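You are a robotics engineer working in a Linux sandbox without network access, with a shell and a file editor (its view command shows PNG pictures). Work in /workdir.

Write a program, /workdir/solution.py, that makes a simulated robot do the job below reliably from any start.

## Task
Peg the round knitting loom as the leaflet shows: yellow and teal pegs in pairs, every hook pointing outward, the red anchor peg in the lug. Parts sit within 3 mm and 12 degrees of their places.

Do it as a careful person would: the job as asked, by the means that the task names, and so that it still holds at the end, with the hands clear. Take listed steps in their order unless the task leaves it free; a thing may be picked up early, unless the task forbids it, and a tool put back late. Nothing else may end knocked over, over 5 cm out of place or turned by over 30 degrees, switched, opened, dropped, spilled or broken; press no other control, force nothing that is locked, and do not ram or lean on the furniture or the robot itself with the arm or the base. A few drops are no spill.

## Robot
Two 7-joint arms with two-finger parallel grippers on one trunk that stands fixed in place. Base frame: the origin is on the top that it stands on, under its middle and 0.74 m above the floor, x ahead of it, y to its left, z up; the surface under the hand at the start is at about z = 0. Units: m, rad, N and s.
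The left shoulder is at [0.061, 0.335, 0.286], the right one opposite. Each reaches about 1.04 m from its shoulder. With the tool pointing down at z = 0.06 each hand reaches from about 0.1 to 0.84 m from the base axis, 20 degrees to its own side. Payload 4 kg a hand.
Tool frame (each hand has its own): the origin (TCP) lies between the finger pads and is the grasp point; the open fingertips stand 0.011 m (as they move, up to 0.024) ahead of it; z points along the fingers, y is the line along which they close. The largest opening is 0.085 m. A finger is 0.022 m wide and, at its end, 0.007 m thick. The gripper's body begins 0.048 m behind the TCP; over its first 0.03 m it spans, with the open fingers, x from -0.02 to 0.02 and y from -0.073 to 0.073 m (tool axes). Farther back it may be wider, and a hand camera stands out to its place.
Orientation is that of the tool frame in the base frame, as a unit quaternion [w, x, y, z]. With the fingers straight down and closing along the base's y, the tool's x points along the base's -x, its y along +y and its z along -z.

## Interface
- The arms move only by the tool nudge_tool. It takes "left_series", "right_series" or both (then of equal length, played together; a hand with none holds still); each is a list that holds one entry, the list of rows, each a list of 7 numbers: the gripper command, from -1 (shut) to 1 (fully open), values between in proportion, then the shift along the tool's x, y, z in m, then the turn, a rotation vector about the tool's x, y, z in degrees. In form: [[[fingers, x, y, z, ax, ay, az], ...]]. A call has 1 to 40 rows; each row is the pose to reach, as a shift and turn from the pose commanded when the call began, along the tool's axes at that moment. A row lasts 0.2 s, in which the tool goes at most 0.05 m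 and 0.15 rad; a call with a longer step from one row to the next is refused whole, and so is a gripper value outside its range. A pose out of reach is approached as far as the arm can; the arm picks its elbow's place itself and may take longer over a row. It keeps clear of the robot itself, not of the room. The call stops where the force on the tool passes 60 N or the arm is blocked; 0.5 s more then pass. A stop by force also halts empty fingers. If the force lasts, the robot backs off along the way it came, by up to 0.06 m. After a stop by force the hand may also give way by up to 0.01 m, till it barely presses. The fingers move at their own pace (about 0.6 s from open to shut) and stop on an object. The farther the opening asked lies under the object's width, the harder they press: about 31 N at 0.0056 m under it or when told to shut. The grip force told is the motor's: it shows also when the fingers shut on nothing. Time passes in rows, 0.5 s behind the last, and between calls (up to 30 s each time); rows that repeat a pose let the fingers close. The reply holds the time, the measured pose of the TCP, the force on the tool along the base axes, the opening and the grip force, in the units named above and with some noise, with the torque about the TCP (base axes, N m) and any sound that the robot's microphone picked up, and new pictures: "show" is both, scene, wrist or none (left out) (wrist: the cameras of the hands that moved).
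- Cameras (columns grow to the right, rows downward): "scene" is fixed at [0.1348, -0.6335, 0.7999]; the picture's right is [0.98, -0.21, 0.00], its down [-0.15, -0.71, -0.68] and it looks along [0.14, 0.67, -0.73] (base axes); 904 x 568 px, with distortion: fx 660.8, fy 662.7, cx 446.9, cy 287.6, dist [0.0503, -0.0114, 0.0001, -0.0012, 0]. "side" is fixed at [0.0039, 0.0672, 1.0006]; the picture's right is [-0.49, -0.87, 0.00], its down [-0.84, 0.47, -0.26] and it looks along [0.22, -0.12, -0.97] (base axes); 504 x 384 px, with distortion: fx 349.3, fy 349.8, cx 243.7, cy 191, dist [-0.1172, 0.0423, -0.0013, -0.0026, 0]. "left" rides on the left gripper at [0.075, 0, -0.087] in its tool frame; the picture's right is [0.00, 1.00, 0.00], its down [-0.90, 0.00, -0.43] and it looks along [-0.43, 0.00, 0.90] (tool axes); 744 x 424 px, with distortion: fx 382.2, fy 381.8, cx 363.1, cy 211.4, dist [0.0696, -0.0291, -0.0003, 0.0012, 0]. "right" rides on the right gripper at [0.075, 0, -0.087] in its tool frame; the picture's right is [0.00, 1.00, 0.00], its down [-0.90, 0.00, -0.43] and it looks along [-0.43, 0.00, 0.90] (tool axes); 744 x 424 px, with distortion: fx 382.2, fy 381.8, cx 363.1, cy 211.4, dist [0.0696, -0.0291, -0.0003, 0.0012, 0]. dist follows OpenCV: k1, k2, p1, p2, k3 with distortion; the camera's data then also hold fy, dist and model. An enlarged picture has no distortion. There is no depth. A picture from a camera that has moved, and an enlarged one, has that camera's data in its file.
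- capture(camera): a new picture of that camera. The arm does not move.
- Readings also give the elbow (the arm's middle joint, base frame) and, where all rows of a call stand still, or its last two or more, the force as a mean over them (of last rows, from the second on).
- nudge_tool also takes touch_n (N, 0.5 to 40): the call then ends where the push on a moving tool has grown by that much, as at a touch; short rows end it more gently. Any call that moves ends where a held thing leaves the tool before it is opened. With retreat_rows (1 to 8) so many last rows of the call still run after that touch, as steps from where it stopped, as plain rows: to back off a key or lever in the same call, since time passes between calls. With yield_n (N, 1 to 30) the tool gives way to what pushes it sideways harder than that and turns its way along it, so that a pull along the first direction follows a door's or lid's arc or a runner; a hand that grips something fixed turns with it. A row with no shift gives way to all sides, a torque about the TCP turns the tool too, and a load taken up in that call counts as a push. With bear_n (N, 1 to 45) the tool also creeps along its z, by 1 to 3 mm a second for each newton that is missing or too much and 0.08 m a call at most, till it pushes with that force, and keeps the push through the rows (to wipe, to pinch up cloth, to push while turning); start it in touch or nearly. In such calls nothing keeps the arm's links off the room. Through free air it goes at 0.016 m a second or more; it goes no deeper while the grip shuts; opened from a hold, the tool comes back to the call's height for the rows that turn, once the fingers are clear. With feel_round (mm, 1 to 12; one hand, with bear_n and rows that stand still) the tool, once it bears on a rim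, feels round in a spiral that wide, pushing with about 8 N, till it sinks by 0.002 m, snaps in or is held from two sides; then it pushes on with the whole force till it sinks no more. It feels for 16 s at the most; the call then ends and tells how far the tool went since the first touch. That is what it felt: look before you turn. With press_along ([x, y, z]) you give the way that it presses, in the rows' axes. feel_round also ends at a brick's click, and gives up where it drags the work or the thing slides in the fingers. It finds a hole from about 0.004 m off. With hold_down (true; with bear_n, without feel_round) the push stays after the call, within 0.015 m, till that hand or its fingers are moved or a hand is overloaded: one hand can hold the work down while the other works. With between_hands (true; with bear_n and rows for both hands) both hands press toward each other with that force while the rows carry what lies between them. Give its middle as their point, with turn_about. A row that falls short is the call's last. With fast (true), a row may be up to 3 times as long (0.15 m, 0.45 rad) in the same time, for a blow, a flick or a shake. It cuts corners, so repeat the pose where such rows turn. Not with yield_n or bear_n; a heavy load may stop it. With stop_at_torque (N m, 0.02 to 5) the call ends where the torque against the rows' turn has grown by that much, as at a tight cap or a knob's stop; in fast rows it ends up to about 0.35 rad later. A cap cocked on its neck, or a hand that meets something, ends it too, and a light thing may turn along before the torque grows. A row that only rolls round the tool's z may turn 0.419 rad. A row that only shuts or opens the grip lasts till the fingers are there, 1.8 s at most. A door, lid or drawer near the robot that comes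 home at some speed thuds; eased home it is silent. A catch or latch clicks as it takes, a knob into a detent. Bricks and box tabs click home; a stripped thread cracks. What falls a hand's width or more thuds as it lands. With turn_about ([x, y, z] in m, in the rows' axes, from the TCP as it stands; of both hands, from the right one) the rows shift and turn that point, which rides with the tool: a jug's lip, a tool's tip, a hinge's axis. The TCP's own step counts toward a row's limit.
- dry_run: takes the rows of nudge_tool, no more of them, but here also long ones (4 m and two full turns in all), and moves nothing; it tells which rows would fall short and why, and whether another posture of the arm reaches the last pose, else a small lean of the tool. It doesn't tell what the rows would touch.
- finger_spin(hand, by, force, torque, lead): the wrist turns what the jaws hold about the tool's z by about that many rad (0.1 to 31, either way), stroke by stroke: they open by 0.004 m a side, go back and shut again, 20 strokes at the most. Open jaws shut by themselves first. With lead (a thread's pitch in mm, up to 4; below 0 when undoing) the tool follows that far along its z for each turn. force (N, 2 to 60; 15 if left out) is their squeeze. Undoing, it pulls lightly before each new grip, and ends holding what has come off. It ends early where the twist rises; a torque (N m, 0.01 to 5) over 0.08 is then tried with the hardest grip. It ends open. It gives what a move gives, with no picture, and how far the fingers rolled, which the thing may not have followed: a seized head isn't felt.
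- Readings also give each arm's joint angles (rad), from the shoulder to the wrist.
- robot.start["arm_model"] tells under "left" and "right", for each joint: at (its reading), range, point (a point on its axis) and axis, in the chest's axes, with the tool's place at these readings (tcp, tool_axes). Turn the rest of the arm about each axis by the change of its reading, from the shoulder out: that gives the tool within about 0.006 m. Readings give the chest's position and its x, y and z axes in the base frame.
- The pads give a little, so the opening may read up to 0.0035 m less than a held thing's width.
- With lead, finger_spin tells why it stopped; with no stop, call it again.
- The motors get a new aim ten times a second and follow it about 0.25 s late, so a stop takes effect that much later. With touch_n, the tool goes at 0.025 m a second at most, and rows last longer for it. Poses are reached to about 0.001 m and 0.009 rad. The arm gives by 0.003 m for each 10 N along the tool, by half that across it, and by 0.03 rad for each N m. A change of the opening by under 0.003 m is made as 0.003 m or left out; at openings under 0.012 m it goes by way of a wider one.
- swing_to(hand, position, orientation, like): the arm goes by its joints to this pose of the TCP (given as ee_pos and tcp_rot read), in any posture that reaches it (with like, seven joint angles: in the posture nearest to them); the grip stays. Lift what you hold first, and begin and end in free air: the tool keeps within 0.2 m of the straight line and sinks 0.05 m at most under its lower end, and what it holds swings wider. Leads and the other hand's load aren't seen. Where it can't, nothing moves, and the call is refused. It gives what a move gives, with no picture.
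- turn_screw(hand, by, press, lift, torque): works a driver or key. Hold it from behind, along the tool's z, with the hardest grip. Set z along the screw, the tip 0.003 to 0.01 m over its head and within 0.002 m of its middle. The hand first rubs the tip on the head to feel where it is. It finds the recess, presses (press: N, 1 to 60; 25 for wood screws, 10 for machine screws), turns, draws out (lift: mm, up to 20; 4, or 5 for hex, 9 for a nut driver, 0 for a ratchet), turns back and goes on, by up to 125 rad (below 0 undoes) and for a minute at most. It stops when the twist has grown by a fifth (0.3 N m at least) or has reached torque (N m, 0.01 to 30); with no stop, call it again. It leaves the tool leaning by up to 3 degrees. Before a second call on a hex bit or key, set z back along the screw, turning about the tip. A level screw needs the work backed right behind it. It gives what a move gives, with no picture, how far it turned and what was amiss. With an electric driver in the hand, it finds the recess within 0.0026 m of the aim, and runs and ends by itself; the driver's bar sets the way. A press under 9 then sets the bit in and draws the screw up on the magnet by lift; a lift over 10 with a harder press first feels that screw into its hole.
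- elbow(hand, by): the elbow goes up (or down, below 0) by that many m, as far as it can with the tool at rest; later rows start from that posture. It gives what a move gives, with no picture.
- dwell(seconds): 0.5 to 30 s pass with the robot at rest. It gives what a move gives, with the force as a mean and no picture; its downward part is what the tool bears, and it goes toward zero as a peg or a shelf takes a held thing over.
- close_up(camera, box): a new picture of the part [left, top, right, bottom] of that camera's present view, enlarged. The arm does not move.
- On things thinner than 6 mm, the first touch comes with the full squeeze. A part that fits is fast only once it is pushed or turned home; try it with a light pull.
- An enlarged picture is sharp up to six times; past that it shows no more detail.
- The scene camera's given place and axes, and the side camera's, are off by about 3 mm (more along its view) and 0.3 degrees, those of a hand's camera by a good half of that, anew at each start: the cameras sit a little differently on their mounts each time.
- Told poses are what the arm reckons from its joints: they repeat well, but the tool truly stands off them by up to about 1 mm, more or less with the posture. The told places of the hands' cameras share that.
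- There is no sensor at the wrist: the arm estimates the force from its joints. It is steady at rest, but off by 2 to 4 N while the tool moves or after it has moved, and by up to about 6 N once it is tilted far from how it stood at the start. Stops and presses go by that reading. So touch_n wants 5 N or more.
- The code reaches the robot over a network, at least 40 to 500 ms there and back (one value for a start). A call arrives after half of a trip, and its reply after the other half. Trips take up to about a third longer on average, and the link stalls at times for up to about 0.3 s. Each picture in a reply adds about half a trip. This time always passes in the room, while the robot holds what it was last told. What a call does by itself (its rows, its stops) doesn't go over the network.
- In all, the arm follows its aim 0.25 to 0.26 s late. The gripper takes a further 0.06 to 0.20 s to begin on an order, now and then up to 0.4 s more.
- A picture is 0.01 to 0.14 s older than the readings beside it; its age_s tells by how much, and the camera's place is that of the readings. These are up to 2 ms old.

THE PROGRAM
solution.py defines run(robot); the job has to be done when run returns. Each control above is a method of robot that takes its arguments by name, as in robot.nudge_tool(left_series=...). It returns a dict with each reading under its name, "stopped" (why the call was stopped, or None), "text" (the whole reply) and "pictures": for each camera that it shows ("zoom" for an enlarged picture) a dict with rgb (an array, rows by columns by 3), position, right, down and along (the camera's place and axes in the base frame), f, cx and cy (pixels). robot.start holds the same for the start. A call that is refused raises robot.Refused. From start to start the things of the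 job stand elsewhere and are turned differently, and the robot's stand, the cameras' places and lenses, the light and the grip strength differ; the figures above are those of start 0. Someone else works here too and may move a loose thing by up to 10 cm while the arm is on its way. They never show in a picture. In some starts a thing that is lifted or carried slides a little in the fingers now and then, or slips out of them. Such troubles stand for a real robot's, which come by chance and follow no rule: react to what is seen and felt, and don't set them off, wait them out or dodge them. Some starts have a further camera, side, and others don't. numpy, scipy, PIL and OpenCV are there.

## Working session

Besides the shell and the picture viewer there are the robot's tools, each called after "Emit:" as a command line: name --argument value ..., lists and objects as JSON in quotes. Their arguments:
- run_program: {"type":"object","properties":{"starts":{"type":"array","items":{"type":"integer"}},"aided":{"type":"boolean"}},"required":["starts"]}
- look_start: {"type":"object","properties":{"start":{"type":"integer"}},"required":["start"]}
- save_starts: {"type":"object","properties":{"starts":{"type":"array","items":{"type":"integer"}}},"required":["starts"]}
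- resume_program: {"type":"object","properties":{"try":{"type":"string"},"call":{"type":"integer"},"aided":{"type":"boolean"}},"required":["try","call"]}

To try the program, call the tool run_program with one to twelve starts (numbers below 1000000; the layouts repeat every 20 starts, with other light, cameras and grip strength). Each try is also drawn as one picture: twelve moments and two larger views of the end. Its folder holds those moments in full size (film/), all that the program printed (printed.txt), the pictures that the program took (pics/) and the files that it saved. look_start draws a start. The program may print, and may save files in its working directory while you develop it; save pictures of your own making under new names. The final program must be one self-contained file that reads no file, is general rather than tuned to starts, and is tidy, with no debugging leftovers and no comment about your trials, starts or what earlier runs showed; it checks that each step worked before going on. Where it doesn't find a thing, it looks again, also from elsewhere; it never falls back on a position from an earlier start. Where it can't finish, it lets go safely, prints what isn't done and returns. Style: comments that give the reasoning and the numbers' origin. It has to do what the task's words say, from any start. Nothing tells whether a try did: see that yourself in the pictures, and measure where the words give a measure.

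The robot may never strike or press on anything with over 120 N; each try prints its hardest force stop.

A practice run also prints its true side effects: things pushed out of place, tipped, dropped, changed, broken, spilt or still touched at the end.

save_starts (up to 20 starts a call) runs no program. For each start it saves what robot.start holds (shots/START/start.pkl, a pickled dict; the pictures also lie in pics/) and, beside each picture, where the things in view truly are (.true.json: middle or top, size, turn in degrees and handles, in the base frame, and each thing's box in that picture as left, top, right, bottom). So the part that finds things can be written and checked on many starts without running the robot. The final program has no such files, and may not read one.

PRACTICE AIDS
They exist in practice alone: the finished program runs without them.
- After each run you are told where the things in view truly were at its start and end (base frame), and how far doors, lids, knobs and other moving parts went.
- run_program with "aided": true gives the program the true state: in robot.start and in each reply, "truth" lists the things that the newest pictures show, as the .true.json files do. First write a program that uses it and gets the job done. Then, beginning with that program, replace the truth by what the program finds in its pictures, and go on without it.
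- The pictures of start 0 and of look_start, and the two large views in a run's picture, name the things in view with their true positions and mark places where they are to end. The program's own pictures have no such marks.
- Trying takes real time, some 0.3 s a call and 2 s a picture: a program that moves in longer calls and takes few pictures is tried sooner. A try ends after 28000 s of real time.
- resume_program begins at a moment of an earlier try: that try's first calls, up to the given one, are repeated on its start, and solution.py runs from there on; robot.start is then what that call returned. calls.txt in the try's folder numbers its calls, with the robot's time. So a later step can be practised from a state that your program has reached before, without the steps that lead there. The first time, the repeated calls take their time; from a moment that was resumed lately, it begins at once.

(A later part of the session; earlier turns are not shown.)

```bash
cd /workdir && cat dev/build.sh && dev/build.sh final && cp solution.py dev/final_v2.py && wc solution.py && awk 'length>100' solution.py | head; diff dev/final_v1.py solution.py; grep -n -i "shim\|truth\|open(" solution.py
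```

```text
#!/bin/sh
cd /workdir; cat src/a_head.py src/b_vision.py src/c_hand.py src/d_job.py > dev/core.py
if [ "$1" = final ]; then cp dev/core.py solution.py; else cat dev/core.py dev/shim.py "$@" > solution.py; fi
python3 -m py_compile solution.py && wc -l solution.py
1637 solution.py
 1637 10481 79676 solution.py
454a455,458
>         if colour == "yellow":
>             # In the sun a yellow peg burns out: its red and green are clipped, and its colour lost.
>             glare = ramp(rgb[..., :2].min(2), 0.92, 0.97)
>             least = np.maximum(least, 0.6 * np.roll(glare, 6, 1))
568a573,585
> def fit_ring(view, middle, mask):
>     """The ring's pose in a close view, but for a multiple of 30 degrees, and the fit's support."""
>     def fitted(starts, spread):
>         return best(fit([view], RING, start, spread, masks=[mask]) for start in starts)
> 
>     # A fit draws the rims in from 5 mm away, and the rough middle may be twice as far off.
>     steps = np.array(list(itertools.product((0, -7, 7), (0, -7, 7), [0]))) * MM
>     ring, _ = fitted([shift(middle + step) for step in steps], [4, 4, 0.5, 0.05, 0.05, 0.05])
>     # The twelve sockets then give the yaw.
>     ring, _ = fitted([ring @ turn(Z * yaw) for yaw in range(-15, 15, 5)], [4, 4, 2, 0.05, 0.05, 4])
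>     return fitted([ring], [2, 2, 2, 0.05, 0.05, 1])
> 
> 
573,577c590
<         # The twelve sockets give the yaw but for a multiple of 30 degrees.
<         masks, starts = [view.without(pegs)], [upright(middle, yaw) for yaw in range(-15, 15, 5)]
<         ring, _ = best(fit([view], RING, start, [4, 4, 2, 0.05, 0.05, 4], masks=masks)
<                        for start in starts)
<         ring, support = fit([view], RING, ring, [2, 2, 2, 0.05, 0.05, 1], masks=masks)
---
>         ring, support = fit_ring(view, middle, view.without(pegs))
582d594
< 
```

```bash
cd /workdir && sed -n 1,560p solution.py
```

```text
"""Peg the round knitting loom: six yellow pegs, six teal pegs, then the red anchor peg.

Everything is found with the two hand cameras. The parts' shapes are known, so a pose is measured
by fitting a shape's outline to the edges in a picture. A peg is taken by its head, measured in
the fingers in the same picture as its socket, and let go only once it is felt and seen to be home.
A peg that has fallen is lifted by its shaft and handed, head first, to the other hand.

Poses are 4 x 4 matrices in the base frame. Lengths are in m unless they are scaled by MM, and
angles are in degrees unless they are joint angles.
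"""
import contextlib
import itertools

import cv2
import numpy as np
from numpy.linalg import inv, norm
from scipy import ndimage
from scipy.optimize import linear_sum_assignment
from scipy.spatial import KDTree
from scipy.spatial.transform import Rotation

MM = 1e-3
X, Y, Z = np.eye(3)


class Setback(Exception):
    """A step did not work. The message says what was seen or felt."""


class Refusal(Setback):
    """The robot turned a move down, so nothing has moved."""


# ---------------------------------------------------------------------------------------- geometry

def pose(rotation=np.eye(3), position=(0, 0, 0)):
    T = np.eye(4)
    T[:3, :3], T[:3, 3] = rotation, position
    return T


def shift(vector):
    return pose(position=vector)


def turn(vector):
    """The pose that turns by a rotation vector."""
    return pose(Rotation.from_rotvec(vector, degrees=True).as_matrix())


def turn_of(T):
    return Rotation.from_matrix(T[:3, :3]).as_rotvec(degrees=True)


def apply(T, points):
    return points @ T[:3, :3].T + T[:3, 3]


def heading(vector):
    return np.degrees(np.arctan2(vector[1], vector[0]))


def tilt(T):
    return np.degrees(np.arccos(np.clip(T[2, 2], -1, 1)))


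def upright(position, yaw):
    return shift(position) @ turn(Z * yaw)


def frame(axis, side):
    """The rotation that has its z along `axis` and its x as near to `side` as that allows."""
    axis, across = axis / norm(axis), np.cross(axis, side) / norm(np.cross(axis, side))
    return pose(np.c_[np.cross(across, axis), across, axis])


def pointing_down(azimuth, lean):
    """A tool that points down, with its camera on the side `azimuth` and leaning toward it."""
    return turn(Z * azimuth) @ turn(Y * lean) @ turn(X * 180)


def ramp(value, low, high):
    return np.clip((value - low) / (high - low), 0, 1)


def circle(radius, count=32):
    angles = np.arange(count) * 2 * np.pi / count
    return radius * np.c_[np.cos(angles), np.sin(angles)]


def rectangle(half_x, half_y):
    return np.array([[1, 1], [-1, 1], [-1, -1], [1, -1]]) * [half_x, half_y]


def layers(*sections):
    """The points of flat sections, each given as (xy, z) in mm."""
    return np.vstack([np.c_[xy, np.full(len(xy), z)] for xy, z in sections]) * MM


# ----------------------------------------------------------------------------------------- the kit
# All sizes were measured on the parts themselves, in enlarged pictures from several sides.

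class Hull:
    """A convex piece's outline in a picture: points 0.7 mm apart, with their outward normals."""

    def __init__(self, view, T, piece):
        uv = view.project(apply(T, piece))
        order = cv2.convexHull(uv.astype(np.float32), returnPoints=False).ravel()
        order = np.r_[order, order[0]]
        sides = np.diff(uv[order], axis=0)
        way = np.r_[0, np.cumsum(norm(sides, axis=1))]
        at = np.arange(0.01, way[-1], 0.7 * MM * view.scale(T))
        self.outward = sides[:, ::-1] * [1, -1] / norm(sides, axis=1)[:, None]
        self.offsets = (self.outward * uv[order[1:]]).sum(1)
        self.points = np.c_[tuple(np.interp(at, way, column) for column in piece[order].T)]
        self.normals = self.outward[np.searchsorted(way, at) - 1]

    def distance(self, uv):
        """How many pixels these points lie outside the outline; below 0 inside it."""
        return (uv @ self.outward.T - self.offsets).max(1)


class PegShape:
    """A peg as three convex pieces: tenon, shaft and head.

    Its frame lies at the tenon's tip, with z along the shaft and x across the tenon's thin side,
    which is the way that a hook points.
    """
    TENON = 14 * MM

    def __init__(self, *head):
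        self.pieces = [layers((rectangle(1.5, 3.2), 0), (rectangle(2.8, 4.5), 1.3),
                              (rectangle(2.8, 4.5), 15)),
                       layers((circle(5.95), 14), (circle(5.95), head[0][1] + 1)),
                       layers(*head)]
        self.top, self.length = layers(head[-1]), head[-1][1] * MM
        self.width = 2 * self.pieces[2][:, 1].max()
        shaft = layers(*[(circle(6, 12), z) for z in np.arange(14, head[0][1], 3)])
        self.surface = np.vstack([self.pieces[0], shaft, self.pieces[2]])

    def outline(self, view, T, sunk):
        """Points on the peg's visible edges (in its frame), and their normals in the picture.

        These are the silhouette and the near border of the top face, which tells the hook's way and
        the peg's slant. A peg that is `sunk` in a socket shows no tenon.
        """
        *hulls, top = (Hull(view, T, piece) for piece in self.pieces[sunk:] + [self.top])
        edges = []
        for hull in hulls:
            uv = view.project(apply(T, hull.points))
            shown = np.all([other.distance(uv) > 1 for other in hulls if other is not hull], axis=0)
            edges.append((hull.points[shown], hull.normals[shown]))
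        if apply(inv(T), view.camera[:3, 3])[2] > self.length + 20 * MM:
            inside = hulls[-1].distance(view.project(apply(T, top.points))) < -MM * view.scale(T)
            edges.append((top.points[inside], top.normals[inside]))
        return [np.vstack(part) for part in zip(*edges)]


HOOK = np.array([[11.65, 0.6], [10.95, 1.5], [3.15, 6.45], [1.75, 6.65], [-3.05, 6.2],
                 [-4.5, 5.5], [-7.55, 0.8]])
HOOK = np.vstack([HOOK, HOOK * [1, -1]])
LOOM_PEG = PegShape((HOOK, 53.2), (HOOK, 57.4), (HOOK * 0.94, 58))
ANCHOR_PEG = PegShape((circle(5.95), 32.9), (circle(9.47), 36.1), (circle(9.47), 40.15),
                      (circle(7.75), 42))

# The leaflet's steps 2, 3 and 4, in their order.
SHAPES = {"yellow": LOOM_PEG, "teal": LOOM_PEG, "red": ANCHOR_PEG}

# The ring's frame lies in the middle of its top face, with the lug on -x. The leaflet's view from
# above shows, anticlockwise from the lug, two yellow pegs and two teal ones, three times over.
# Each place is the pose of a peg that is home, with its hook outward.
SOCKETS = [(("yellow", "teal")[k // 2 % 2],
            turn(Z * (195 + 30 * k)) @ shift([64 * MM, 0, -PegShape.TENON])) for k in range(12)]
SOCKETS.append(("red", turn(Z * 180) @ shift([92 * MM, 0, -PegShape.TENON])))

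# Heights over the table: the board's mat, the racks' tops and the ring's top.
MAT, RACK_TOP, RING_TOP = 9 * MM, 27 * MM, 31 * MM
RING_OUTER, RING_INNER = 78, 50
BOARD_END = 410 * MM


class RingShape:
    """The ring's edges: both borders of the chamfers on its two rims and round its sockets."""

    def __init__(self):
        points, downhill = [], []
        for radius, z, sense in ((RING_OUTER - 2, 0, 1), (RING_OUTER, -2, 1),
                                 (RING_INNER + 2, 0, -1), (RING_INNER, -2, -1)):
            points.append(layers((circle(radius, 120), z)))
            downhill.append(layers((circle(sense / MM, 120), 0)))
        walls = [([s, t], [-s, 0]) for s in (-1, 1) for t in (-0.6, -0.2, 0.2, 0.6)]
        walls += [([t, s], [0, -s]) for s in (-1, 1) for t in (-0.5, 0, 0.5)]
        spots, inward = np.array(walls).transpose(1, 0, 2)
        for (_, socket), (chamfer, z) in itertools.product(SOCKETS, ((1.35, 14), (0, 12.5))):
            points.append(apply(socket, layers((spots * [3.02, 4.7] - inward * chamfer, z))))
            downhill.append(layers((inward / MM, 0)) @ socket[:3, :3].T)
        self.points, self.downhill = np.vstack(points), np.vstack(downhill)

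    def outline(self, view, T, sunk):
        """The edge points that can be seen, and the edges' normals in the picture."""
        sight = apply(inv(T), view.camera[:3, 3]) - self.points
        # The chamfers slope at about 45 degrees, so their lower borders hide from flatter views.
        shown = (self.points[:, 2] > -MM) | ((sight * self.downhill).sum(1) > -0.6 * sight[:, 2])
        points, along = self.points[shown], np.cross(Z, self.downhill[shown])
        side = view.project(apply(T, points + along * MM)) - view.project(apply(T, points))
        return points, side[:, ::-1] * [1, -1] / norm(side, axis=1)[:, None]


RING = RingShape()


def furniture():
    """What the hands must miss: points 3 mm apart on all that stands still, in the ring's frame."""
    def slab(x, y, half_x, half_y):
        xs, ys = (np.linspace(-half, half, int(half / 1.5) + 1) for half in (half_x, half_y))
        return np.array(list(itertools.product(x + xs, y + ys)))

    ring = [circle(radius, 160) for radius in np.linspace(RING_INNER, RING_OUTER, 10)]
    lug, holder = slab(-92, 0, 14, 14), slab(70, -175, 13, 18)
    racks = [slab(x, y, 13, 66) for x in (0, -70) for y in (-220, 220)]
    posts = [circle(6.5, 12) + middle for middle in rectangle(43, 74.5)]
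    parts = [(slab(45, 0, 160, BOARD_END / MM), MAT / MM)]
    for blocks, top in ((ring + [lug], RING_TOP), (racks + posts + [holder], RACK_TOP)):
        parts += itertools.product(blocks, top / MM - np.array([0, 6, 12]))
    # The leaflet leans back on its stand, behind the board.
    across = np.arange(-230, 231, 10)
    parts += [(np.c_[np.full(len(across), 222 + 0.7 * z), across], z) for z in range(0, 275, 10)]
    return layers(*parts) - Z * RING_TOP


FURNITURE = furniture()
# The robot's own trunk, in the base frame: it keeps a plumb hand 0.1 m from the base axis.
TRUNK = layers(*[(circle(50, 24), z) for z in range(15, 500, 10)])


class Peg:
    """A peg's pose, whether its tenon is sunk in a socket, and the tries made with this grip."""

    def __init__(self, colour, T, sunk=False):
        self.colour, self.shape, self.pose, self.sunk = colour, SHAPES[colour], T, sunk
        self.tries = 0

    @property
    def middle(self):
        return apply(self.pose, Z * self.shape.length / 2)

    @property
    def surface(self):
        return apply(self.pose, self.shape.surface)

    @property
    def hangs(self):
        """Whether a held peg hangs from the fingers by its head, so that it can go in a socket."""
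        return self.pose[2, 2] < -0.5 and self.middle[2] > self.shape.length / 2 - 12 * MM


# ---------------------------------------------------------------------------------------- the hand

# The hand camera in the tool frame, as the robot's description gives it.
CAMERA_SLANT = 25.5
MOUNT = shift([0.075, 0, -0.087]) @ turn(Y * -CAMERA_SLANT) @ turn(Z * 90)
FINGERTIP = 24 * MM
OPEN, SHUT = 85 * MM, 0.0


def finger_boxes(opening):
    """The two fingers as boxes (low corner, high corner) in the tool frame.

    The sizes are from pictures that one hand took of the other. As the fingers open fully, their
    tips draw back by 13 mm, and their slanting links spread to 73 mm a side.
    """
    gap, share = opening / 2 / MM, opening / OPEN
    boxes = [[[-11, gap, -14], [11, gap + 7, 24]],          # pad
             [[-7.5, gap, -14], [7.5, gap + 13.5, 18]],     # the pad's back
             [[-14, gap, -19], [14, gap + 20, -11]]]        # knuckle
    # The links are taken as a staircase, given as (z, y of the outer side) for shut fingers.
    links = zip((-19, -25, -30, -35, -40, -45, -50, -78), (0, 31.5, 35, 38.5, 42, 46, 50, 62))
    boxes += [[[-14, gap, back], [14, side + (73 - side) * share, front]]
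              for (front, _), (back, side) in itertools.pairwise(links)]
    finger = (np.array(boxes) - Z * 13 * share ** 2) * MM
    return np.vstack([finger, np.sort(finger * [1, -1, 1], axis=1)])


def hand_boxes(opening):
    body = [[[-20, -30, -78], [20, 30, -45]],        # palm
            [[-55, -43, -330], [43, 43, -78]],       # housing and wrist
            [[0, -16, -118], [100, 16, -78]],        # camera
            [[0, -48, -165], [80, 48, -135]]]        # the wrist's vision module
    return np.vstack([finger_boxes(opening), np.array(body) * MM])


def corners(boxes):
    """The eight corners of each box."""
    return boxes[:, list(itertools.product((0, 1), repeat=3)), [0, 1, 2]]


def clearance(tool, opening, points):
    """The room between the hand at this pose and the nearest of the points, up to 10 mm."""
    local, room = apply(inv(tool), points), 10 * MM
    local = local[(np.abs(local[:, 0]) < 0.11) & (np.abs(local[:, 1]) < 0.085)]
    for low, high in hand_boxes(opening):
        near = local[(local[:, 2] > low[2] - room) & (local[:, 2] < high[2] + room)]
        room = np.maximum(low - near, near - high).max(1).min(initial=room)
    return room


def head_grips(shape):
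    """(dislike, tool pose in the peg's frame) for the grips on a peg's head, the best ones first.

    The camera is best on the side away from the hook: it then rides over the middle of the ring.
    Leaning toward it lets it see the tenon well, and lets an arm reach close to its own base.
    A hook has to be taken by its flat sides, but the anchor's round head from any side.
    """
    twists = (0, 20, -20, 45, -45, 90) if shape is ANCHOR_PEG else (0,)
    return [(0.01 * rise + 0.003 * (25 - lean) + 0.005 * abs(twist),
             shift(Z * (shape.length + rise * MM)) @ pointing_down(azimuth + twist, lean))
            for twist, azimuth, rise, lean in
            itertools.product(twists, (180, 0), (0, 5, 10), (25, 12, 0))]


def lying_grips(peg):
    """(dislike, tool pose in the peg's frame) for the grips on a lying peg, the best ones first.

    The fingertips pass the axis by a few mm only, since the mat lies just 6 mm under it. Plumb
    grips on the shaft's lower end are best: they leave the head free for the other hand.
    """
    level = inv(pose(peg.pose[:3, :3])) @ frame(peg.pose[:3, 2], -Z)
    length, grips = peg.shape.length / MM, []
    for along, flip, past, pitch, roll in itertools.product(
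            np.arange(10, length - 5, 6), (0, 180), (4.5, 3),
            range(-50, 51, 10), range(-32, 33, 8)):
        dislike = abs(length - along - 42) / 30 + (4.5 - past) / 10
        # Every other slant comes late, so that the first grips differ more from each other.
        dislike += (pitch ** 2 + roll ** 2) / 2000 + bool(pitch % 20 or roll % 16)
        slant = turn(Z * roll) @ turn(Y * (90 + pitch)) @ turn(Z * flip)
        grips.append((dislike, shift(Z * along * MM) @ level @ slant
                      @ shift(Z * (past * MM - FINGERTIP))))
    # From end to end the fingers need no room beside the peg, so they get one from along a wall.
    tips = finger_boxes(peg.shape.length)[0, 1, 2]
    for flip, aside, roll in itertools.product((90, -90), (0, 5, -5), (0, 15, -15)):
        grips.append((1 + abs(aside) / 20 + abs(roll) / 50,
                      shift(Z * peg.shape.length / 2) @ level @ turn(Z * roll) @ turn(Y * 90)
                      @ turn(Z * flip) @ shift([aside * MM, 0, 4 * MM - tips])))
    return sorted(grips, key=lambda grip: grip[0])


def strokes(peg, way, height):
    """(dislike, first pose) for shifting a peg by `way` with the shut fingertips, the best first.

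    They go down behind it, to `height` over its axis, and push it. With no height they bear on
    its top and take it along by friction, which is less sure but needs no room behind it.
    """
    surface, tips = peg.surface, corners(finger_boxes(SHUT)).reshape(-1, 3)
    ahead = way / norm(way)
    spots, back = [peg.middle + ahead * k * MM for k in (-3, 8)], Z
    if height is not None:
        spots, back = [peg.middle + Z * height], -ahead
    slants = sorted(itertools.product((0, 15, 30), (0, 12, -12, 24, -24)), key=norm)
    for spot, (lean, roll), azimuth in itertools.product(spots, slants, range(0, 360, 30)):
        tool = pointing_down(heading(way) + azimuth, lean) @ turn(X * roll)
        points = apply(tool, tips)
        lowest = points[points[:, 2] < points[:, 2].min() + 0.5 * MM].mean(0)
        # The fingertips' lowest part is put into the peg, and drawn back till it is just free.
        for distance in np.arange(4, 50, 1.5) * MM:
            first = shift(spot - lowest + back * distance) @ tool
            if clearance(first, SHUT, surface) > 0:
                # A flat side keeps the peg in front of the fingertips better than a corner does.
                yield (lean + abs(roll) + abs((azimuth + 45) % 90 - 45)) / 100, first
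                break


# ---------------------------------------------------------------------------------------- pictures

# Pictures are flattened onto a map of the table: cells of 2 mm, rows along y, columns along x.
CELL, MAP_CORNER, MAP_SIZE = 2 * MM, np.array([0.0, -0.7]), (350, 700)
# The share of a shape's outline that has to lie on edges. A part in plain view has 0.8 and more,
# while chance edges give up to 0.4. Less will do for a peg that stands among others.
PLAIN, SEEN, GLIMPSED = 0.8, 0.55, 0.45


class View:
    """An enlarged picture from a hand's camera; such pictures have no distortion."""

    def __init__(self, hand, picture):
        self.hand, self.tool = hand, hand.pose
        self.f, self.centre = picture["f"], np.array([picture["cx"], picture["cy"]])
        self.rgb = picture["rgb"].astype(np.float32) / 255
        self.colours = colour_maps(self.rgb)
        self.open = self.past(self.tool, finger_boxes(hand.width))
        if hand.held:
            self.open = self.without([Peg(hand.held.colour, self.tool @ hand.held.pose)])

    @property
    def camera(self):
        return self.tool @ self.hand.mount

    def project(self, points):
        local = apply(inv(self.camera), points)
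        return self.centre + self.f * local[..., :2] / np.maximum(local[..., 2:], 0.01)

    def scale(self, T):
        """Pixels per m at the pose T."""
        return self.f / max((inv(self.camera) @ T)[2, 3], 0.05)

    def blank(self, mask, points):
        hull = cv2.convexHull(np.round(self.project(points)).astype(np.int32))
        cv2.fillConvexPoly(mask, hull, 0)

    def past(self, tool, boxes):
        """The part of the picture that these boxes of a hand at this pose leave open."""
        mask = np.ones(self.rgb.shape[:2], np.uint8)
        for box in corners(boxes):
            self.blank(mask, apply(tool, box))
        return mask

    def without(self, pegs):
        """The part of the picture that neither the fingers nor these pegs cover."""
        mask = self.open.copy()
        for peg in pegs:
            for piece in peg.shape.pieces[peg.sunk:]:
                # Widened by 2 mm, for the error of a pose that was measured from elsewhere.
                self.blank(mask, np.vstack([apply(peg.pose, piece) + step * 2 * MM
                                            for step in (X, -X, Y, -Y, Z)]))
        return mask

    def flatten(self, image, height):
        """The image as it falls on the map, for things at that height."""
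        lens = np.array([[self.f, 0, self.centre[0]], [0, self.f, self.centre[1]], [0, 0, 1]])
        cells = np.array([[CELL, 0, MAP_CORNER[0]], [0, CELL, MAP_CORNER[1]],
                          [0, 0, height], [0, 0, 1]])
        return cv2.warpPerspective(image.astype(np.float32), lens @ inv(self.camera)[:3] @ cells,
                                   MAP_SIZE, flags=cv2.INTER_LINEAR | cv2.WARP_INVERSE_MAP)

    def edges(self, uv, normals, reach, colour, least):
        """The edges within `reach` pixels along each normal: their offsets and strengths (0 to 1).

        With a colour, an edge counts as far as that colour lies inside it and not outside, but
        by `least` in any case.
        """
        offsets = np.arange(-reach - 4, reach + 4.01, 0.5)
        line = uv[:, None] + offsets[:, None] * normals[:, None]
        across = (normals[:, ::-1] * [1, -1])[:, None]

        def profile(image):
            return np.mean([cv2.remap(image, (line + k * across).astype(np.float32), None,
                                      cv2.INTER_LINEAR, borderMode=cv2.BORDER_REPLICATE)
                            for k in (-1, 0, 1)], axis=0)

        rgb = profile(self.rgb)
        slope = norm(ndimage.gaussian_filter1d(rgb, 1.8, axis=1, order=1), axis=2)
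        before, after = np.roll(slope, 1, 1), np.roll(slope, -1, 1)
        peak = (slope > before) & (slope >= after) & (np.abs(offsets) <= reach)
        # Contrast is taken relative to the brightness, so that shade and sun count alike.
        strength = peak * ramp(slope / (rgb.max(2) + 0.15), 0.006, 0.04)
        if colour == "yellow":
            # In the sun a yellow peg burns out: its red and green are clipped, and its colour lost.
            glare = ramp(rgb[..., :2].min(2), 0.92, 0.97)
            least = np.maximum(least, 0.6 * np.roll(glare, 6, 1))
        if colour:
            share = profile(self.colours[colour])
            fall = np.roll(share, 6, 1) - np.roll(share, -6, 1)
            strength *= np.maximum(ramp(fall, -0.02, 0.5), least)
        # A parabola through the three samples round a peak places it between them.
        bend = np.minimum(before - 2 * slope + after, -1e-9)
        return offsets + (before - after) / bend / 4, strength


def colour_maps(rgb):
    """How surely (0 to 1) each pixel shows a peg of each colour, or the blue mat.

    Measured hues: red -5 to 8, ring 14 to 29, racks and table from 27, yellow 36 to 50, teal 150
    to 185 (down to 90 where it mirrors wood) and mat 200 to 218. Yellow differs from wood in
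    (G - B) / R: 0.5 against 0.3 at most.
    """
    smooth = cv2.GaussianBlur(rgb, (0, 0), 0.8)
    hue, saturation, value = cv2.split(cv2.cvtColor(smooth, cv2.COLOR_RGB2HSV))
    lit = ramp(value, 0.05, 0.12)

    def near(middle, full, none):
        return lit * ramp(np.abs((hue - middle + 180) % 360 - 180), none, full)

    yellowness = (smooth[..., 1] - smooth[..., 2]) / (value + 0.01)
    return {"yellow": near(50, 18, 24) * ramp(yellowness, 0.27, 0.42),
            "teal": near(138, 50, 60) * ramp(saturation, 0.12, 0.3),
            "red": near(-10, 18, 24) * ramp(saturation, 0.2, 0.4),
            "mat": near(215, 20, 30) * ramp(saturation, 0.04, 0.12)}


def fit(views, shape, start, spread, colour=None, sunk=False, pivot=0.0, masks=None):
    """Move a shape from the pose `start` until its outline lies on the edges in the views.

    `spread` tells how far off the start may be: mm along and degrees about the shape's own axes,
    at the point `pivot` up its z. Every outline point is drawn to the edges near it, and "near"
    shrinks step by step to a quarter of a millimetre, which sheds the false ones. Returns the
    pose, and the share of the outline that found an edge.
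    """
    def posed(state):
        step = state * spread
        return start @ shift(step[:3] * MM + Z * pivot) @ turn(step[3:]) @ shift(-Z * pivot)

    masks = masks or [view.open for view in views]
    state, support = np.zeros(6), 0.0
    widest = max(1.5, *spread[:3], 0.5 * max(spread[3:5]), 0.15 * spread[5])
    for near in np.r_[np.geomspace(widest, 0.25, 7), 0.25]:
        T, nudged = posed(state), [posed(state + 0.01 * unit) for unit in np.eye(6)]
        rates, pulls, weights = [], [], []
        for view, mask in zip(views, masks):
            points, normals = shape.outline(view, T, sunk)
            uv = view.project(apply(T, points))
            seen = ndimage.map_coordinates(mask, uv.T[::-1], order=0) > 0
            if not seen.any():
                continue
            points, normals, uv = points[seen], normals[seen], uv[seen]
            per_mm = view.scale(T) * MM
            width = max(near * per_mm, 0.6)
            # A peg's flat top is glossy, and may show the grey of the hand instead of its colour.
            least = 0.6 * (points[:, 2:] > shape.length - 2 * MM) if colour else 0
            offsets, strength = view.edges(uv, normals, int(3 * width) + 1, colour, least)
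            strength = strength * np.exp(-0.5 * (offsets / width) ** 2)
            total = strength.sum(1)
            pulls.append((strength * offsets).sum(1) / (total + 1e-6) / width)
            weights.append(total / (total + 0.2))
            rates.append(np.c_[tuple(((view.project(apply(N, points)) - uv) * normals).sum(1)
                                     for N in nudged)] / 0.01 / width)
        if sum(map(len, weights)) < 30:
            return start, 0.0
        rate, pull, weight = map(np.concatenate, (rates, pulls, weights))
        support = ramp(weight, 0, 0.6).mean()
        state += np.linalg.solve(rate.T * weight @ rate + np.eye(6), rate.T * weight @ pull - state)
    return posed(state), support


def colour_on_map(views, masks, colour, heights):
    """For each map cell, a colour's mean over these heights, and how many views show the cell."""
    total, seen = 0, 0
    for view, mask in zip(views, masks):
        for height in heights:
            total = total + view.flatten(view.colours[colour] * mask, height)
            seen = seen + view.flatten(mask, height)
    return total / np.maximum(seen, 0.5 * len(heights)), seen / len(heights)


def peaks(score, least, apart):
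    """The places (x, y) of the map's highest scores, best first."""
    score, found = score.copy(), []
    while score.max() > least:
        cell = cv2.minMaxLoc(score)[3]
        found.append(MAP_CORNER + CELL * np.array(cell))
        cv2.circle(score, cell, round(apart / CELL), 0, -1)
    return found


def band_mean(image, inner, outer):
    """The mean of the map over a ring of these radii (mm) round each cell."""
    cells = np.arange(-50, 51) * CELL / MM
    radius = np.hypot(*np.meshgrid(cells, cells))
    kernel = ((radius >= inner) & (radius <= outer)).astype(np.float32)
    return cv2.filter2D(image, -1, kernel / kernel.sum())
```

```bash
cd /workdir && sed -n 560,1080p solution.py
```

```text
def best(fits):
    return max(fits, key=lambda result: result[1])


def spot_ring(views):
    """Where the mat shows a gap between the ring's two radii, with mat inside it and all round."""
    mat, seen = colour_on_map(views, [view.open for view in views], "mat", [RING_TOP])
    other = np.minimum(seen, 1) * (1 - mat)
    score = band_mean(mat, 0, 45) * band_mean(other, 53, 76) * band_mean(mat, 83, 95)
    return [np.r_[xy, RING_TOP] for xy in peaks(score, 0.3, 0.1)]


def fit_ring(view, middle, mask):
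    """The ring's pose in a close view, but for a multiple of 30 degrees, and the fit's support."""
    def fitted(starts, spread):
        return best(fit([view], RING, start, spread, masks=[mask]) for start in starts)

    # A fit draws the rims in from 5 mm away, and the rough middle may be twice as far off.
    steps = np.array(list(itertools.product((0, -7, 7), (0, -7, 7), [0]))) * MM
    ring, _ = fitted([shift(middle + step) for step in steps], [4, 4, 0.5, 0.05, 0.05, 0.05])
    # The twelve sockets then give the yaw.
    ring, _ = fitted([ring @ turn(Z * yaw) for yaw in range(-15, 15, 5)], [4, 4, 2, 0.05, 0.05, 4])
    return fitted([ring], [2, 2, 2, 0.05, 0.05, 1])


def measure_ring(views, middle, pegs):
    """The ring's pose as each of the close views has it, or None if they don't show it."""
    rings = []
    for view in views:
        ring, support = fit_ring(view, middle, view.without(pegs))
        if support < SEEN:
            return None
        yaw = heading((inv(rings[0]) @ ring)[:, 0]) if rings else 0
        rings.append(ring @ turn(Z * -30 * round(yaw / 30)))
    scores = {yaw: sum(lug_score(view, ring @ turn(Z * yaw)) for view, ring in zip(views, rings))
              for yaw in range(0, 360, 30)}
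    yaw = max(scores, key=scores.get)
    return [ring @ turn(Z * yaw) for ring in rings] if scores[yaw] > 0.15 else None


def lug_score(view, ring):
    """How well (0 to 1) a view shows the lug: no mat just inside its border, and a dark hole."""
    def mean(image, radius):
        uv = view.project(apply(ring @ SOCKETS[-1][1], layers((circle(radius), 14))))
        return ndimage.map_coordinates(image.astype(np.float32), uv.T[::-1], order=0).mean()

    grey = view.rgb.max(2)
    return (mean(view.open, 10) * (1 - mean(view.colours["mat"], 10))
            * (1 - mean(grey, 1.5) / (mean(grey, 10) + 0.01)))


def within_kit(ring, xy):
    """Whether a place is on or beside the board, short of the leaflet and its coloured drawings."""
    x, y, _ = apply(inv(ring), np.r_[xy, 0])
    return -0.25 < x < 0.21 and abs(y) < 0.52


def on_ring(ring, place):
    """Whether a socket is the ring's (up to 92 mm from its middle) and not a rack's (175 mm on)."""
    return norm(place[:2] - ring[:2, 3]) < 0.12


def spot_racked(views, colour, ring):
    """The loom pegs of this colour that stand in the racks, the surest first."""
    heights = RACK_TOP + np.arange(4, 45, 5) * MM
    score = band_mean(colour_on_map(views, [view.open for view in views], colour, heights)[0], 0, 5)
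    found = []
    for xy in peaks(score, 0.4, 0.025):
        if within_kit(ring, xy) and not on_ring(ring, xy) and ground(ring, xy) > MAT + MM:
            # The racks' sockets take a tenon two ways only: along the ring's x or against it.
            starts = [upright(np.r_[xy, RACK_TOP - PegShape.TENON], heading(sense * ring[:, 0]))
                      for sense in (1, -1)]
            T, support = best(fit(views, LOOM_PEG, start, [2, 2, 0.1, 0.1, 0.1, 1], colour, True)
                              for start in starts)
            if support > GLIMPSED:
                found.append(Peg(colour, T, sunk=True))
    return found


def ground(ring, xy):
    """The height of what stands still at a place."""
    points = apply(ring, FURNITURE)
    return points[norm(points[:, :2] - xy, axis=1) < 3 * MM, 2].max(initial=0)


def spot_strays(view, colour, ring, known):
    """Rough places of patches of this colour that no known peg explains."""
    height = MAT + 12 * MM
    patch = view.flatten(view.colours[colour] * view.without(known), height)
    # A peg fills a disc of 5 mm radius, but never most of one of 30 mm, as a cloth would.
    score = band_mean(patch, 0, 5) * (band_mean(patch, 0, 30) < 0.55)
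    places = []
    for xy in peaks(score * (0.5 + band_mean(patch, 0, 20)), 0.3, 0.06):
        if within_kit(ring, xy):
            places.append(np.r_[xy, height])
    return places


def likely_axes(views, masks, colour, guess):
    """(middle, axis) that suit a peg's colour best: if it stands, if it leans and if it lies."""
    length, scales = SHAPES[colour].length, [view.scale(shift(guess)) for view in views]
    # Above zero in the colour, below zero outside it, and zero where a picture can't tell.
    images = [cv2.GaussianBlur((view.colours[colour] - 0.5) * mask, (0, 0), 3 * MM * scale)
              for view, mask, scale in zip(views, masks, scales)]

    def at(image, uv):
        return ndimage.map_coordinates(image, np.moveaxis(uv, -1, 0)[::-1], order=0)

    middles = np.mgrid[-50:51:2.5, -50:51:2.5, 4:60:2.5].reshape(3, -1).T * MM + guess * [1, 1, 0]
    depth = sum(at(image, view.project(middles)) for view, image in zip(views, images))
    middles = middles[np.argsort(-depth)[:800]]
    for slopes in ((10, 20, 30), (40, 50, 60), (70, 80, 90)):
        axes = np.array([(turn(Z * azimuth) @ turn(Y * slope))[:3, 2]
                         for slope in slopes for azimuth in range(0, 360, 10)])
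        score = 0
        for view, image, scale in zip(views, images, scales):
            # The colour has to lie along the axis, and neither 12 mm beside it nor past its ends.
            low, high = (view.project(middles[:, None] + end * length * axes)
                         for end in (-0.45, 0.45))
            line = np.linspace(low, high, 5)
            on = (high - low) / (norm(high - low, axis=2, keepdims=True) + 1e-6) * 12 * MM * scale
            aside = on[..., ::-1] * [1, -1]
            around = np.concatenate([line + aside, line - aside, [low - on, high + on] * 3])
            score = score + at(image, line).mean(0) - at(image, around).mean(0)
        # No part of the peg is under the table.
        score[middles[:, None, 2] < 0.5 * length * axes[:, 2]] = -np.inf
        which, way = np.unravel_index(score.argmax(), score.shape)
        yield middles[which], axes[way]


def measure_stray(views, colour, guess, ring, known):
    """A peg that may stand, lean or lie, from close views all round, and the fit's support."""
    shape, found = SHAPES[colour], []
    masks, half = [view.without(known) for view in views], shape.length / 2
    axes = list(likely_axes(views, masks, colour, guess))
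    for (middle, axis), sense, roll in itertools.product(axes, (1, -1), range(0, 360, 60)):
        start = shift(middle) @ frame(sense * axis, Z) @ turn(Z * roll) @ shift(-Z * half)
        T, support = fit(views, shape, start, [3, 3, 5, 8, 8, 25], colour, False, half, masks)
        found.append((Peg(colour, T), support))
    # A peg that stands is known to be plumb and on the ground or in a socket, which is surer.
    xy = axes[0][0][:2]
    top = ground(ring, xy)
    sunk = bool(top > MAT + MM)
    for yaw in range(0, 360, 30):
        start = upright(np.r_[xy, top - sunk * shape.TENON], yaw)
        T, support = fit(views, shape, start, [3, 3, 0.5, 0.2, 0.2, 15], colour, sunk, masks=masks)
        found.append((Peg(colour, T, sunk), support + 0.08))
    peg = best(found)[0]
    return peg, remeasure(views, peg, masks)


def remeasure(views, peg, masks=None):
    """Bring a peg's pose up to date from views of where it should be. Returns the fit's support."""
    spread = [2, 2, 0.3, 0.5, 0.5, 5] if tilt(peg.pose) < 3 else [0.6, 0.6, 0.6, 0.4, 0.4, 4]
    # A tenon goes into a socket either way round, so the hook is checked too.
    same, turned = (fit(views, peg.shape, peg.pose @ turn(Z * yaw), spread, peg.colour, peg.sunk,
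                        peg.shape.length / 2, masks) for yaw in (0, 180))
    peg.pose, support = turned if turned[1] > same[1] + 0.05 and peg.shape is LOOM_PEG else same
    return support


def measure_held(view, hand, sunk=False):
    """The pose, in its tool frame, of the peg that a hand holds, and the fit's support.

    The peg can slide and turn between the pads, so the fit also starts from where that may have
    brought it.
    """
    held, tool = hand.held, hand.pose
    if view.hand is hand:
        # The pads take on the peg's colour and would widen it, so edges within 1 mm are left out.
        pads = np.array(np.split(finger_boxes(hand.width - 2 * MM), 2))[:, 0]
        masks = [view.past(tool, pads)]
    else:
        nearer = int(apply(inv(tool), view.camera[:3, 3])[1] < 0)
        masks = [view.open & view.past(tool, np.split(finger_boxes(hand.width), 2)[nearer][:2])]
    pivot = np.clip(-held.pose[:3, 3] @ held.pose[:3, 2], 0, held.shape.length)

    def attempt(x, z, pitch, roll):
        start = tool @ shift([x * MM, 0, z * MM]) @ turn(Y * pitch) @ held.pose @ turn(Z * roll)
        return fit([view], held.shape, start, [2, 2, 2, 3, 3, 8], held.colour, sunk, pivot, masks)

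    slides = list(itertools.product((-5, 0, 5), (-5, 0, 5, 10), (-12, 0, 12), [0]))
    slides += [(0, 0, 0, roll) for roll in (-60, -30, 30, 60, 90, 180)]
    far = list(itertools.product((-10, 0, 10), (-5, 5, 15), (-40, -25, 25, 40), [0]))
    T, support = attempt(0, 0, 0, 0)
    # A small slide still fits most of the outline, so only a near perfect fit rules one out.
    for starts, enough in ((slides, 0.93), (far, 0.75)):
        if support < enough:
            slid = best(attempt(*start) for start in starts)
            if slid[1] > support + 0.04:
                T, support = slid
    return inv(tool) @ T, support


# ---------------------------------------------------------------------------------------- the arms

# With the TCP this high, a carried peg's tip clears the tops of the seated pegs by 25 mm.
TRAVEL_HEIGHT = 0.16


def raised(T, height=TRAVEL_HEIGHT):
    return shift(Z * max(height - T[2, 3], 0)) @ T


class Hand:
    """One arm with its gripper and its camera. `held` is a Peg whose pose is in the tool frame."""

    def __init__(self, robot, name):
        self.robot, self.name, self.side = robot, name, {"left": 1, "right": -1}[name]
        self.reply = start = robot.start
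        self.aim, self.opening, self.held = self.pose, OPEN, None
        self.mount, self.lens = MOUNT, start["pictures"][name]
        self.barred = []        # joint angles of poses that the arm failed to get to

        model = start["arm_model"][name]
        chest = pose(np.array(start["chest axes"]).T, start["chest position"])
        self.zero, self.limits = np.array(model["at"]), np.array(model["range"])
        self.pivots = apply(chest, np.array(model["point"]))
        self.axes = np.array(model["axis"]) @ chest[:3, :3].T
        self.axes /= norm(self.axes, axis=1)[:, None]
        tool = chest @ pose(np.array(model["tool_axes"]).T, model["tcp"])
        self.tool = shift(tool[:3, 3]) @ turn(turn_of(tool))
        # Until the board is found, the one place known to be free is ahead of the shoulder.
        self.rest_y = self.pivots[0, 1]

    @property
    def pose(self):
        rotation = Rotation.from_quat(np.roll(self.reply[self.name + "_tcp_rot"], -1))
        return pose(rotation.as_matrix(), self.reply[self.name + "_ee_pos"])

    @property
    def width(self):
        return self.reply[self.name + "_grip_width"]

    @property
    def grips(self):
        """Whether the shut fingers have something between them; a tenon reads over 4 mm."""
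        return self.opening == SHUT and self.width > 4 * MM

    @property
    def rest(self):
        """Out to the side and high up: clear of the other hand and of all that stands there."""
        return shift([0.36, self.rest_y, 0.28]) @ pointing_down(0, 0)

    @property
    def parked(self):
        return np.allclose(self.aim, self.rest)

    def forward(self, joints):
        """The tool's pose at these joint angles, and the joints' pivots and axes."""
        T, pivots, axes = np.eye(4), [], []
        turns = Rotation.from_rotvec(self.axes * (joints - self.zero)[:, None]).as_matrix()
        for rotation, pivot, axis in zip(turns, self.pivots, self.axes):
            pivots.append(apply(T, pivot))
            axes.append(T[:3, :3] @ axis)
            T = T @ pose(rotation, pivot - rotation @ pivot)
        return T @ self.tool, np.array(pivots), np.array(axes)

    def joints(self, goal):
        """The joint angles for a tool pose with the elbow straight up, or None.

        Joint 3 stays at zero for that, which keeps the elbow off the trunk and the other arm.
        """
        # The search starts with the arm bent toward the wrist, which lies 0.31 m behind the TCP.
        wrist = goal[:3, 3] - 0.31 * goal[:3, 2] - self.pivots[0]
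        joints = np.array([np.radians(heading(wrist)) * self.axes[0, 2], 0.4, 0, 1.9, 0, 0.85, 0])
        T, _, axes = self.forward(joints)
        joints[6] = np.radians(heading((inv(T) @ goal)[:, 0])) * (axes[6] @ T[:3, 2])
        for _ in range(25):
            T, pivots, axes = self.forward(joints)
            error = np.r_[goal[:3, 3] - T[:3, 3], 0.3 * np.radians(turn_of(goal @ inv(T)))]
            if norm(error) < 2 * MM:
                return (joints + np.pi) % (2 * np.pi) - np.pi
            rate = np.vstack([np.cross(axes, T[:3, 3] - pivots).T, 0.3 * axes.T])
            rate[:, 2] = 0
            step = rate.T @ np.linalg.solve(rate @ rate.T + 1e-4 * np.eye(6), error)
            joints += step * min(1, 0.5 / np.abs(step).max())
        return None

    def strain(self, goal):
        """A cost that grows as a pose brings a joint near its limit; infinite out of reach."""
        joints = self.joints(goal)
        if joints is None or any(np.abs(joints - barred).max() < 0.15 for barred in self.barred):
            return np.inf
        margin = np.minimum(joints - self.limits[:, 0], self.limits[:, 1] - joints).min()
        return np.exp(-margin / 0.08) if margin > 0.03 else np.inf

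    def crossing(self, goal):
        """A cost for reaching across in front of the other arm, which is allowed but not liked."""
        return ramp(-self.side * goal[1, 3], 0.05, 0.25)

    def call(self, control, goal, give, **arguments):
        """Send a move. It has failed if it was stopped, or ended more than `give` off its goal."""
        try:
            self.reply = control(**arguments)
        except self.robot.Refused as refusal:
            raise Refusal(f"the {self.name} arm refused a move: {refusal}")
        miss = inv(goal) @ self.pose
        if self.reply["stopped"] or norm(miss[:3, 3]) > give or norm(turn_of(miss)) > 4:
            # The robot's next rows then count from where the tool is, not from the goal.
            self.aim = self.pose
            raise Setback(self.reply["stopped"] or f"the {self.name} arm fell short of a pose")
        self.aim = goal

    def move(self, *goals, opening=None, step=0.03, give=4 * MM, **options):
        """Go straight from goal to goal, by at most `step` and 8 degrees a row, and settle."""
        self.opening = self.opening if opening is None else opening
        rows, here = [], self.aim
        for goal in goals:
            way, spin = goal[:3, 3] - here[:3, 3], turn_of(inv(here) @ goal)
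            count = int(max(norm(way) / step, norm(spin) / 8)) + 1
            rows += [shift(way * part) @ here @ turn(spin * part)
                     for part in np.arange(1, count + 1) / count]
            here = goal
        rows.append(here)
        # Twenty rows turn less than half a circle, so their rotation vectors don't wrap round.
        for first in range(0, len(rows), 20):
            part = rows[first:first + 20]
            series = [[2 * self.opening / OPEN - 1, *T[:3, 3].tolist(), *turn_of(T).tolist()]
                      for T in inv(self.aim) @ part]
            options[self.name + "_series"] = [series]
            self.call(self.robot.nudge_tool, part[-1], give, **options)

    def feel(self, *goals):
        """Go slowly, and end at a touch: 12 N, well over the force reading's error of 6 N."""
        with contextlib.suppress(Setback):
            self.move(*goals, step=0.01, give=15 * MM, touch_n=12)

    def wipe(self, way):
        """Go a way at 15 mm a second while bearing down with 10 N, which follows a peg's slope."""
        with contextlib.suppress(Setback):
            # Three still rows let the push build up. The tool ends as deep as the push took it,
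            # so the move counts as off its goal.
            self.move(*[self.aim] * 3, shift(way) @ self.aim, step=0.003, give=0, bear_n=10)

    def set_fingers(self, opening):
        self.move(self.aim, opening=opening, give=15 * MM)

    def open_aloft(self, opening):
        """Set the fingers' opening, but only once they are up and clear of the pegs."""
        if self.opening != opening:
            if self.aim[2, 3] < TRAVEL_HEIGHT:
                self.move(raised(self.aim))
            self.set_fingers(opening)

    def travel(self, goal):
        """Rise, cross over everything, and come down to the goal."""
        start, over = raised(self.aim), raised(goal)
        first, last = self.joints(start), self.joints(over)
        if last is None:
            raise Setback(f"the {self.name} arm can't reach a pose")
        if self.held and self.held.hangs and first is not None:
            # Rows keep a peg plumb on its way. Those that the joints would take stay in reach.
            between = [raised(self.forward(joints)[0], min(start[2, 3], over[2, 3]))
                       for joints in np.linspace(first, last, 6)[1:-1]]
            self.move(start, *(between if np.abs(first - last).max() > 0.3 else []), over, goal)
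            return
        if start[2, 3] > self.aim[2, 3] + 5 * MM:
            self.move(start)
        try:
            self.swing(over, last)
        except Refusal:
            # The robot finds no way for some long swings, but does for each half of them.
            halfway = (self.reply[self.name + "_joint angles"] + last) / 2
            self.barred.append(last)
            self.swing(raised(self.forward(halfway)[0]), halfway)
            self.swing(over, last)
            self.barred.pop()
        if over[2, 3] > goal[2, 3]:
            self.move(goal)

    def swing(self, goal, joints):
        """Go to a pose by the joints. Unlike rows, this sets the elbow, and keeps it up."""
        turned = np.roll(Rotation.from_matrix(goal[:3, :3]).as_quat(), 1)
        self.call(self.robot.swing_to, goal, 4 * MM, hand=self.name, like=joints.tolist(),
                  position=goal[:3, 3].tolist(), orientation=turned.tolist())

    def park(self):
        if not self.parked:
            self.travel(self.rest)

    def look(self, point, zoom):
        """A picture centred on a point, as far as the camera's field allows."""
        local = apply(inv(self.pose @ self.mount), point)
        middle = [self.lens["cx"], self.lens["cy"]] + self.lens["f"] * local[:2] / local[2]
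        size = np.array(self.lens["rgb"].shape[1::-1])
        half = size / zoom / 2
        middle = np.clip(middle, half, size - half)
        box = np.r_[middle - half, middle + half]
        reply = self.robot.close_up(camera=self.name, box=box.tolist())
        self.reply = {**self.reply, **reply}
        return View(self, reply["pictures"]["zoom"])


# ----------------------------------------------------------------------------------------- the job

# The fingers open 2.5 mm a side round a peg: more than the error of its measured place, and less
# than the 5 mm that they have between two neighbours on the ring.
SLACK = 5 * MM
# How far short of a grip the hand stops for its last look.
STAND_OFF = 35 * MM
# How far over its seat a peg is measured: its tip is then 8 mm over the socket.
HOVER = PegShape.TENON + 8 * MM
# The hands keep within 0.15 m of the board's ends, since the table may stand against a wall.
ELBOW_ROOM = BOARD_END + 0.15
# Wide views as (x, y toward the hand's side, azimuth toward that side). The first two take in all
# that the hand can reach in front of the robot; the others look behind things, from other sides.
STATIONS = [(0.24, 0.2, 0), (0.42, 0.2, 0), (0.32, 0.0, -60), (0.32, 0.35, 50), (0.32, 0.0, 40),
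            (0.18, 0.1, -40), (0.32, 0.35, -60)]


def span(shape, grip):
    """How wide a peg is where the pads pass it, on their way to this grip."""
    x, y, z = apply(inv(grip), shape.surface).T
    return 2 * np.abs(y[(np.abs(x) < 13 * MM) & (z < FINGERTIP + 2 * MM)]).max(initial=6 * MM)


def backed_off(tool, distance=STAND_OFF):
    return tool @ shift(-Z * distance)


def cheapest(options):
    """The option, of those given as (cost, option), that costs least; None if none is possible."""
    cost, option = min(options, key=lambda pair: pair[0], default=(np.inf, None))
    return option if cost < np.inf else None


class Job:
    def __init__(self, robot):
        self.hands = [Hand(robot, name) for name in ("left", "right")]
        self.ring, self.survey_due = None, True
        self.pegs = []                          # those whose place is known, but for a held one
        self.vacated = []                       # the poses that pegs had in the racks
        self.last_seen = None                   # where a peg that went missing was before
        self.tried = []                         # where fallen pegs were gone for in vain
        self.lost = dict.fromkeys(SHAPES, 0)    # how many a whole search did not turn up
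        self.restarted = set()                  # the colours that have had their fresh start

    # ------------------------------------------------------------------------------ what is known

    def is_home(self, peg, index):
        """Whether a peg sits in this socket, a little better than the 3 mm and 12 degrees asked."""
        colour, socket = SOCKETS[index]
        off = inv(self.ring @ socket) @ peg.pose
        # The anchor is round, so only a loom peg has a way to point.
        angle = tilt(off) if peg.shape is ANCHOR_PEG else norm(turn_of(off))
        return peg.colour == colour and norm(off[:3, 3]) < 2.5 * MM and angle < 10

    def seated(self, peg):
        return any(self.is_home(peg, index) for index in range(len(SOCKETS)))

    def empty(self, colour):
        return [index for index, (wanted, _) in enumerate(SOCKETS)
                if wanted == colour and not any(self.is_home(peg, index) for peg in self.pegs)]

    def loose(self, colour):
        return [peg for peg in self.pegs if peg.colour == colour and not self.seated(peg)]

    def missing(self, colour):
        held = sum(hand.held.colour == colour for hand in self.hands if hand.held)
        return len(self.empty(colour)) - len(self.loose(colour)) - held

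    def follow(self, ring):
        """Note the ring's pose. If it has moved, the pegs that are home went with it."""
        for peg in list(filter(self.seated, self.pegs)):
            peg.pose = ring @ inv(self.ring) @ peg.pose
        self.ring = ring

    def forget(self, peg):
        self.pegs.remove(peg)
        self.last_seen = peg.middle

    def other(self, hand):
        return self.hands[hand is self.hands[0]]

    def obstacles(self, but=None, above=-1):
        """Points on all that stands or lies there, but for one peg, and over a height."""
        furniture = FURNITURE[FURNITURE[:, 2] > above - RING_TOP]
        return np.vstack([apply(self.ring, furniture), TRUNK]
                         + [peg.surface for peg in self.pegs if peg is not but])

    def crowding(self, tool, opening, but=None):
        """A cost that grows as the hand nears something, and is infinite within half a mm."""
        _, y, z = apply(tool, corners(hand_boxes(opening))).T
        room = min(z.min(), ELBOW_ROOM - np.abs(y - self.ring[1, 3]).max(),
                   clearance(tool, opening, self.obstacles(but, z.min() - 10 * MM)))
        return np.exp(-room / MM) if room > 0.5 * MM else np.inf

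    # ------------------------------------------------------------------------------------ looking

    def go(self, hand, goal):
        """Only one hand works over the board at a time."""
        self.other(hand).park()
        hand.travel(goal)

    def look_from(self, hand, target, azimuth, slant, distance, zoom):
        """A view of the target from this side and angle off plumb; None if out of reach."""
        tool = pointing_down(azimuth, slant - CAMERA_SLANT)
        tool = shift(target - apply(tool @ MOUNT, Z * distance)) @ tool
        # A view isn't worth a risk: it needs 0.055 rad to each joint's limit and 7 mm of room.
        if hand.strain(tool) > 0.5 or (self.ring is not None and self.crowding(tool, OPEN) > 0.001):
            return None
        if not hand.held:
            # Wide open, the fingers stand out of the picture's middle.
            hand.open_aloft(OPEN)
        self.go(hand, tool)
        return hand.look(target, zoom)

    def wide_views(self, stations):
        for hand, (x, y, azimuth) in stations:
            target = np.array([x, y * hand.side, MAT])
            view = self.look_from(hand, target, azimuth * hand.side, 15, 0.4, 1)
            if view:
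                yield view

    def close_views(self, hand, target, azimuths, slant):
        """Views about 0.2 m high of a place, from those of these sides that the hand gets to."""
        views = (self.look_from(hand, target, azimuth * hand.side, slant, 0.25, 1.3)
                 for azimuth in azimuths)
        return [view for view in views if view]
```

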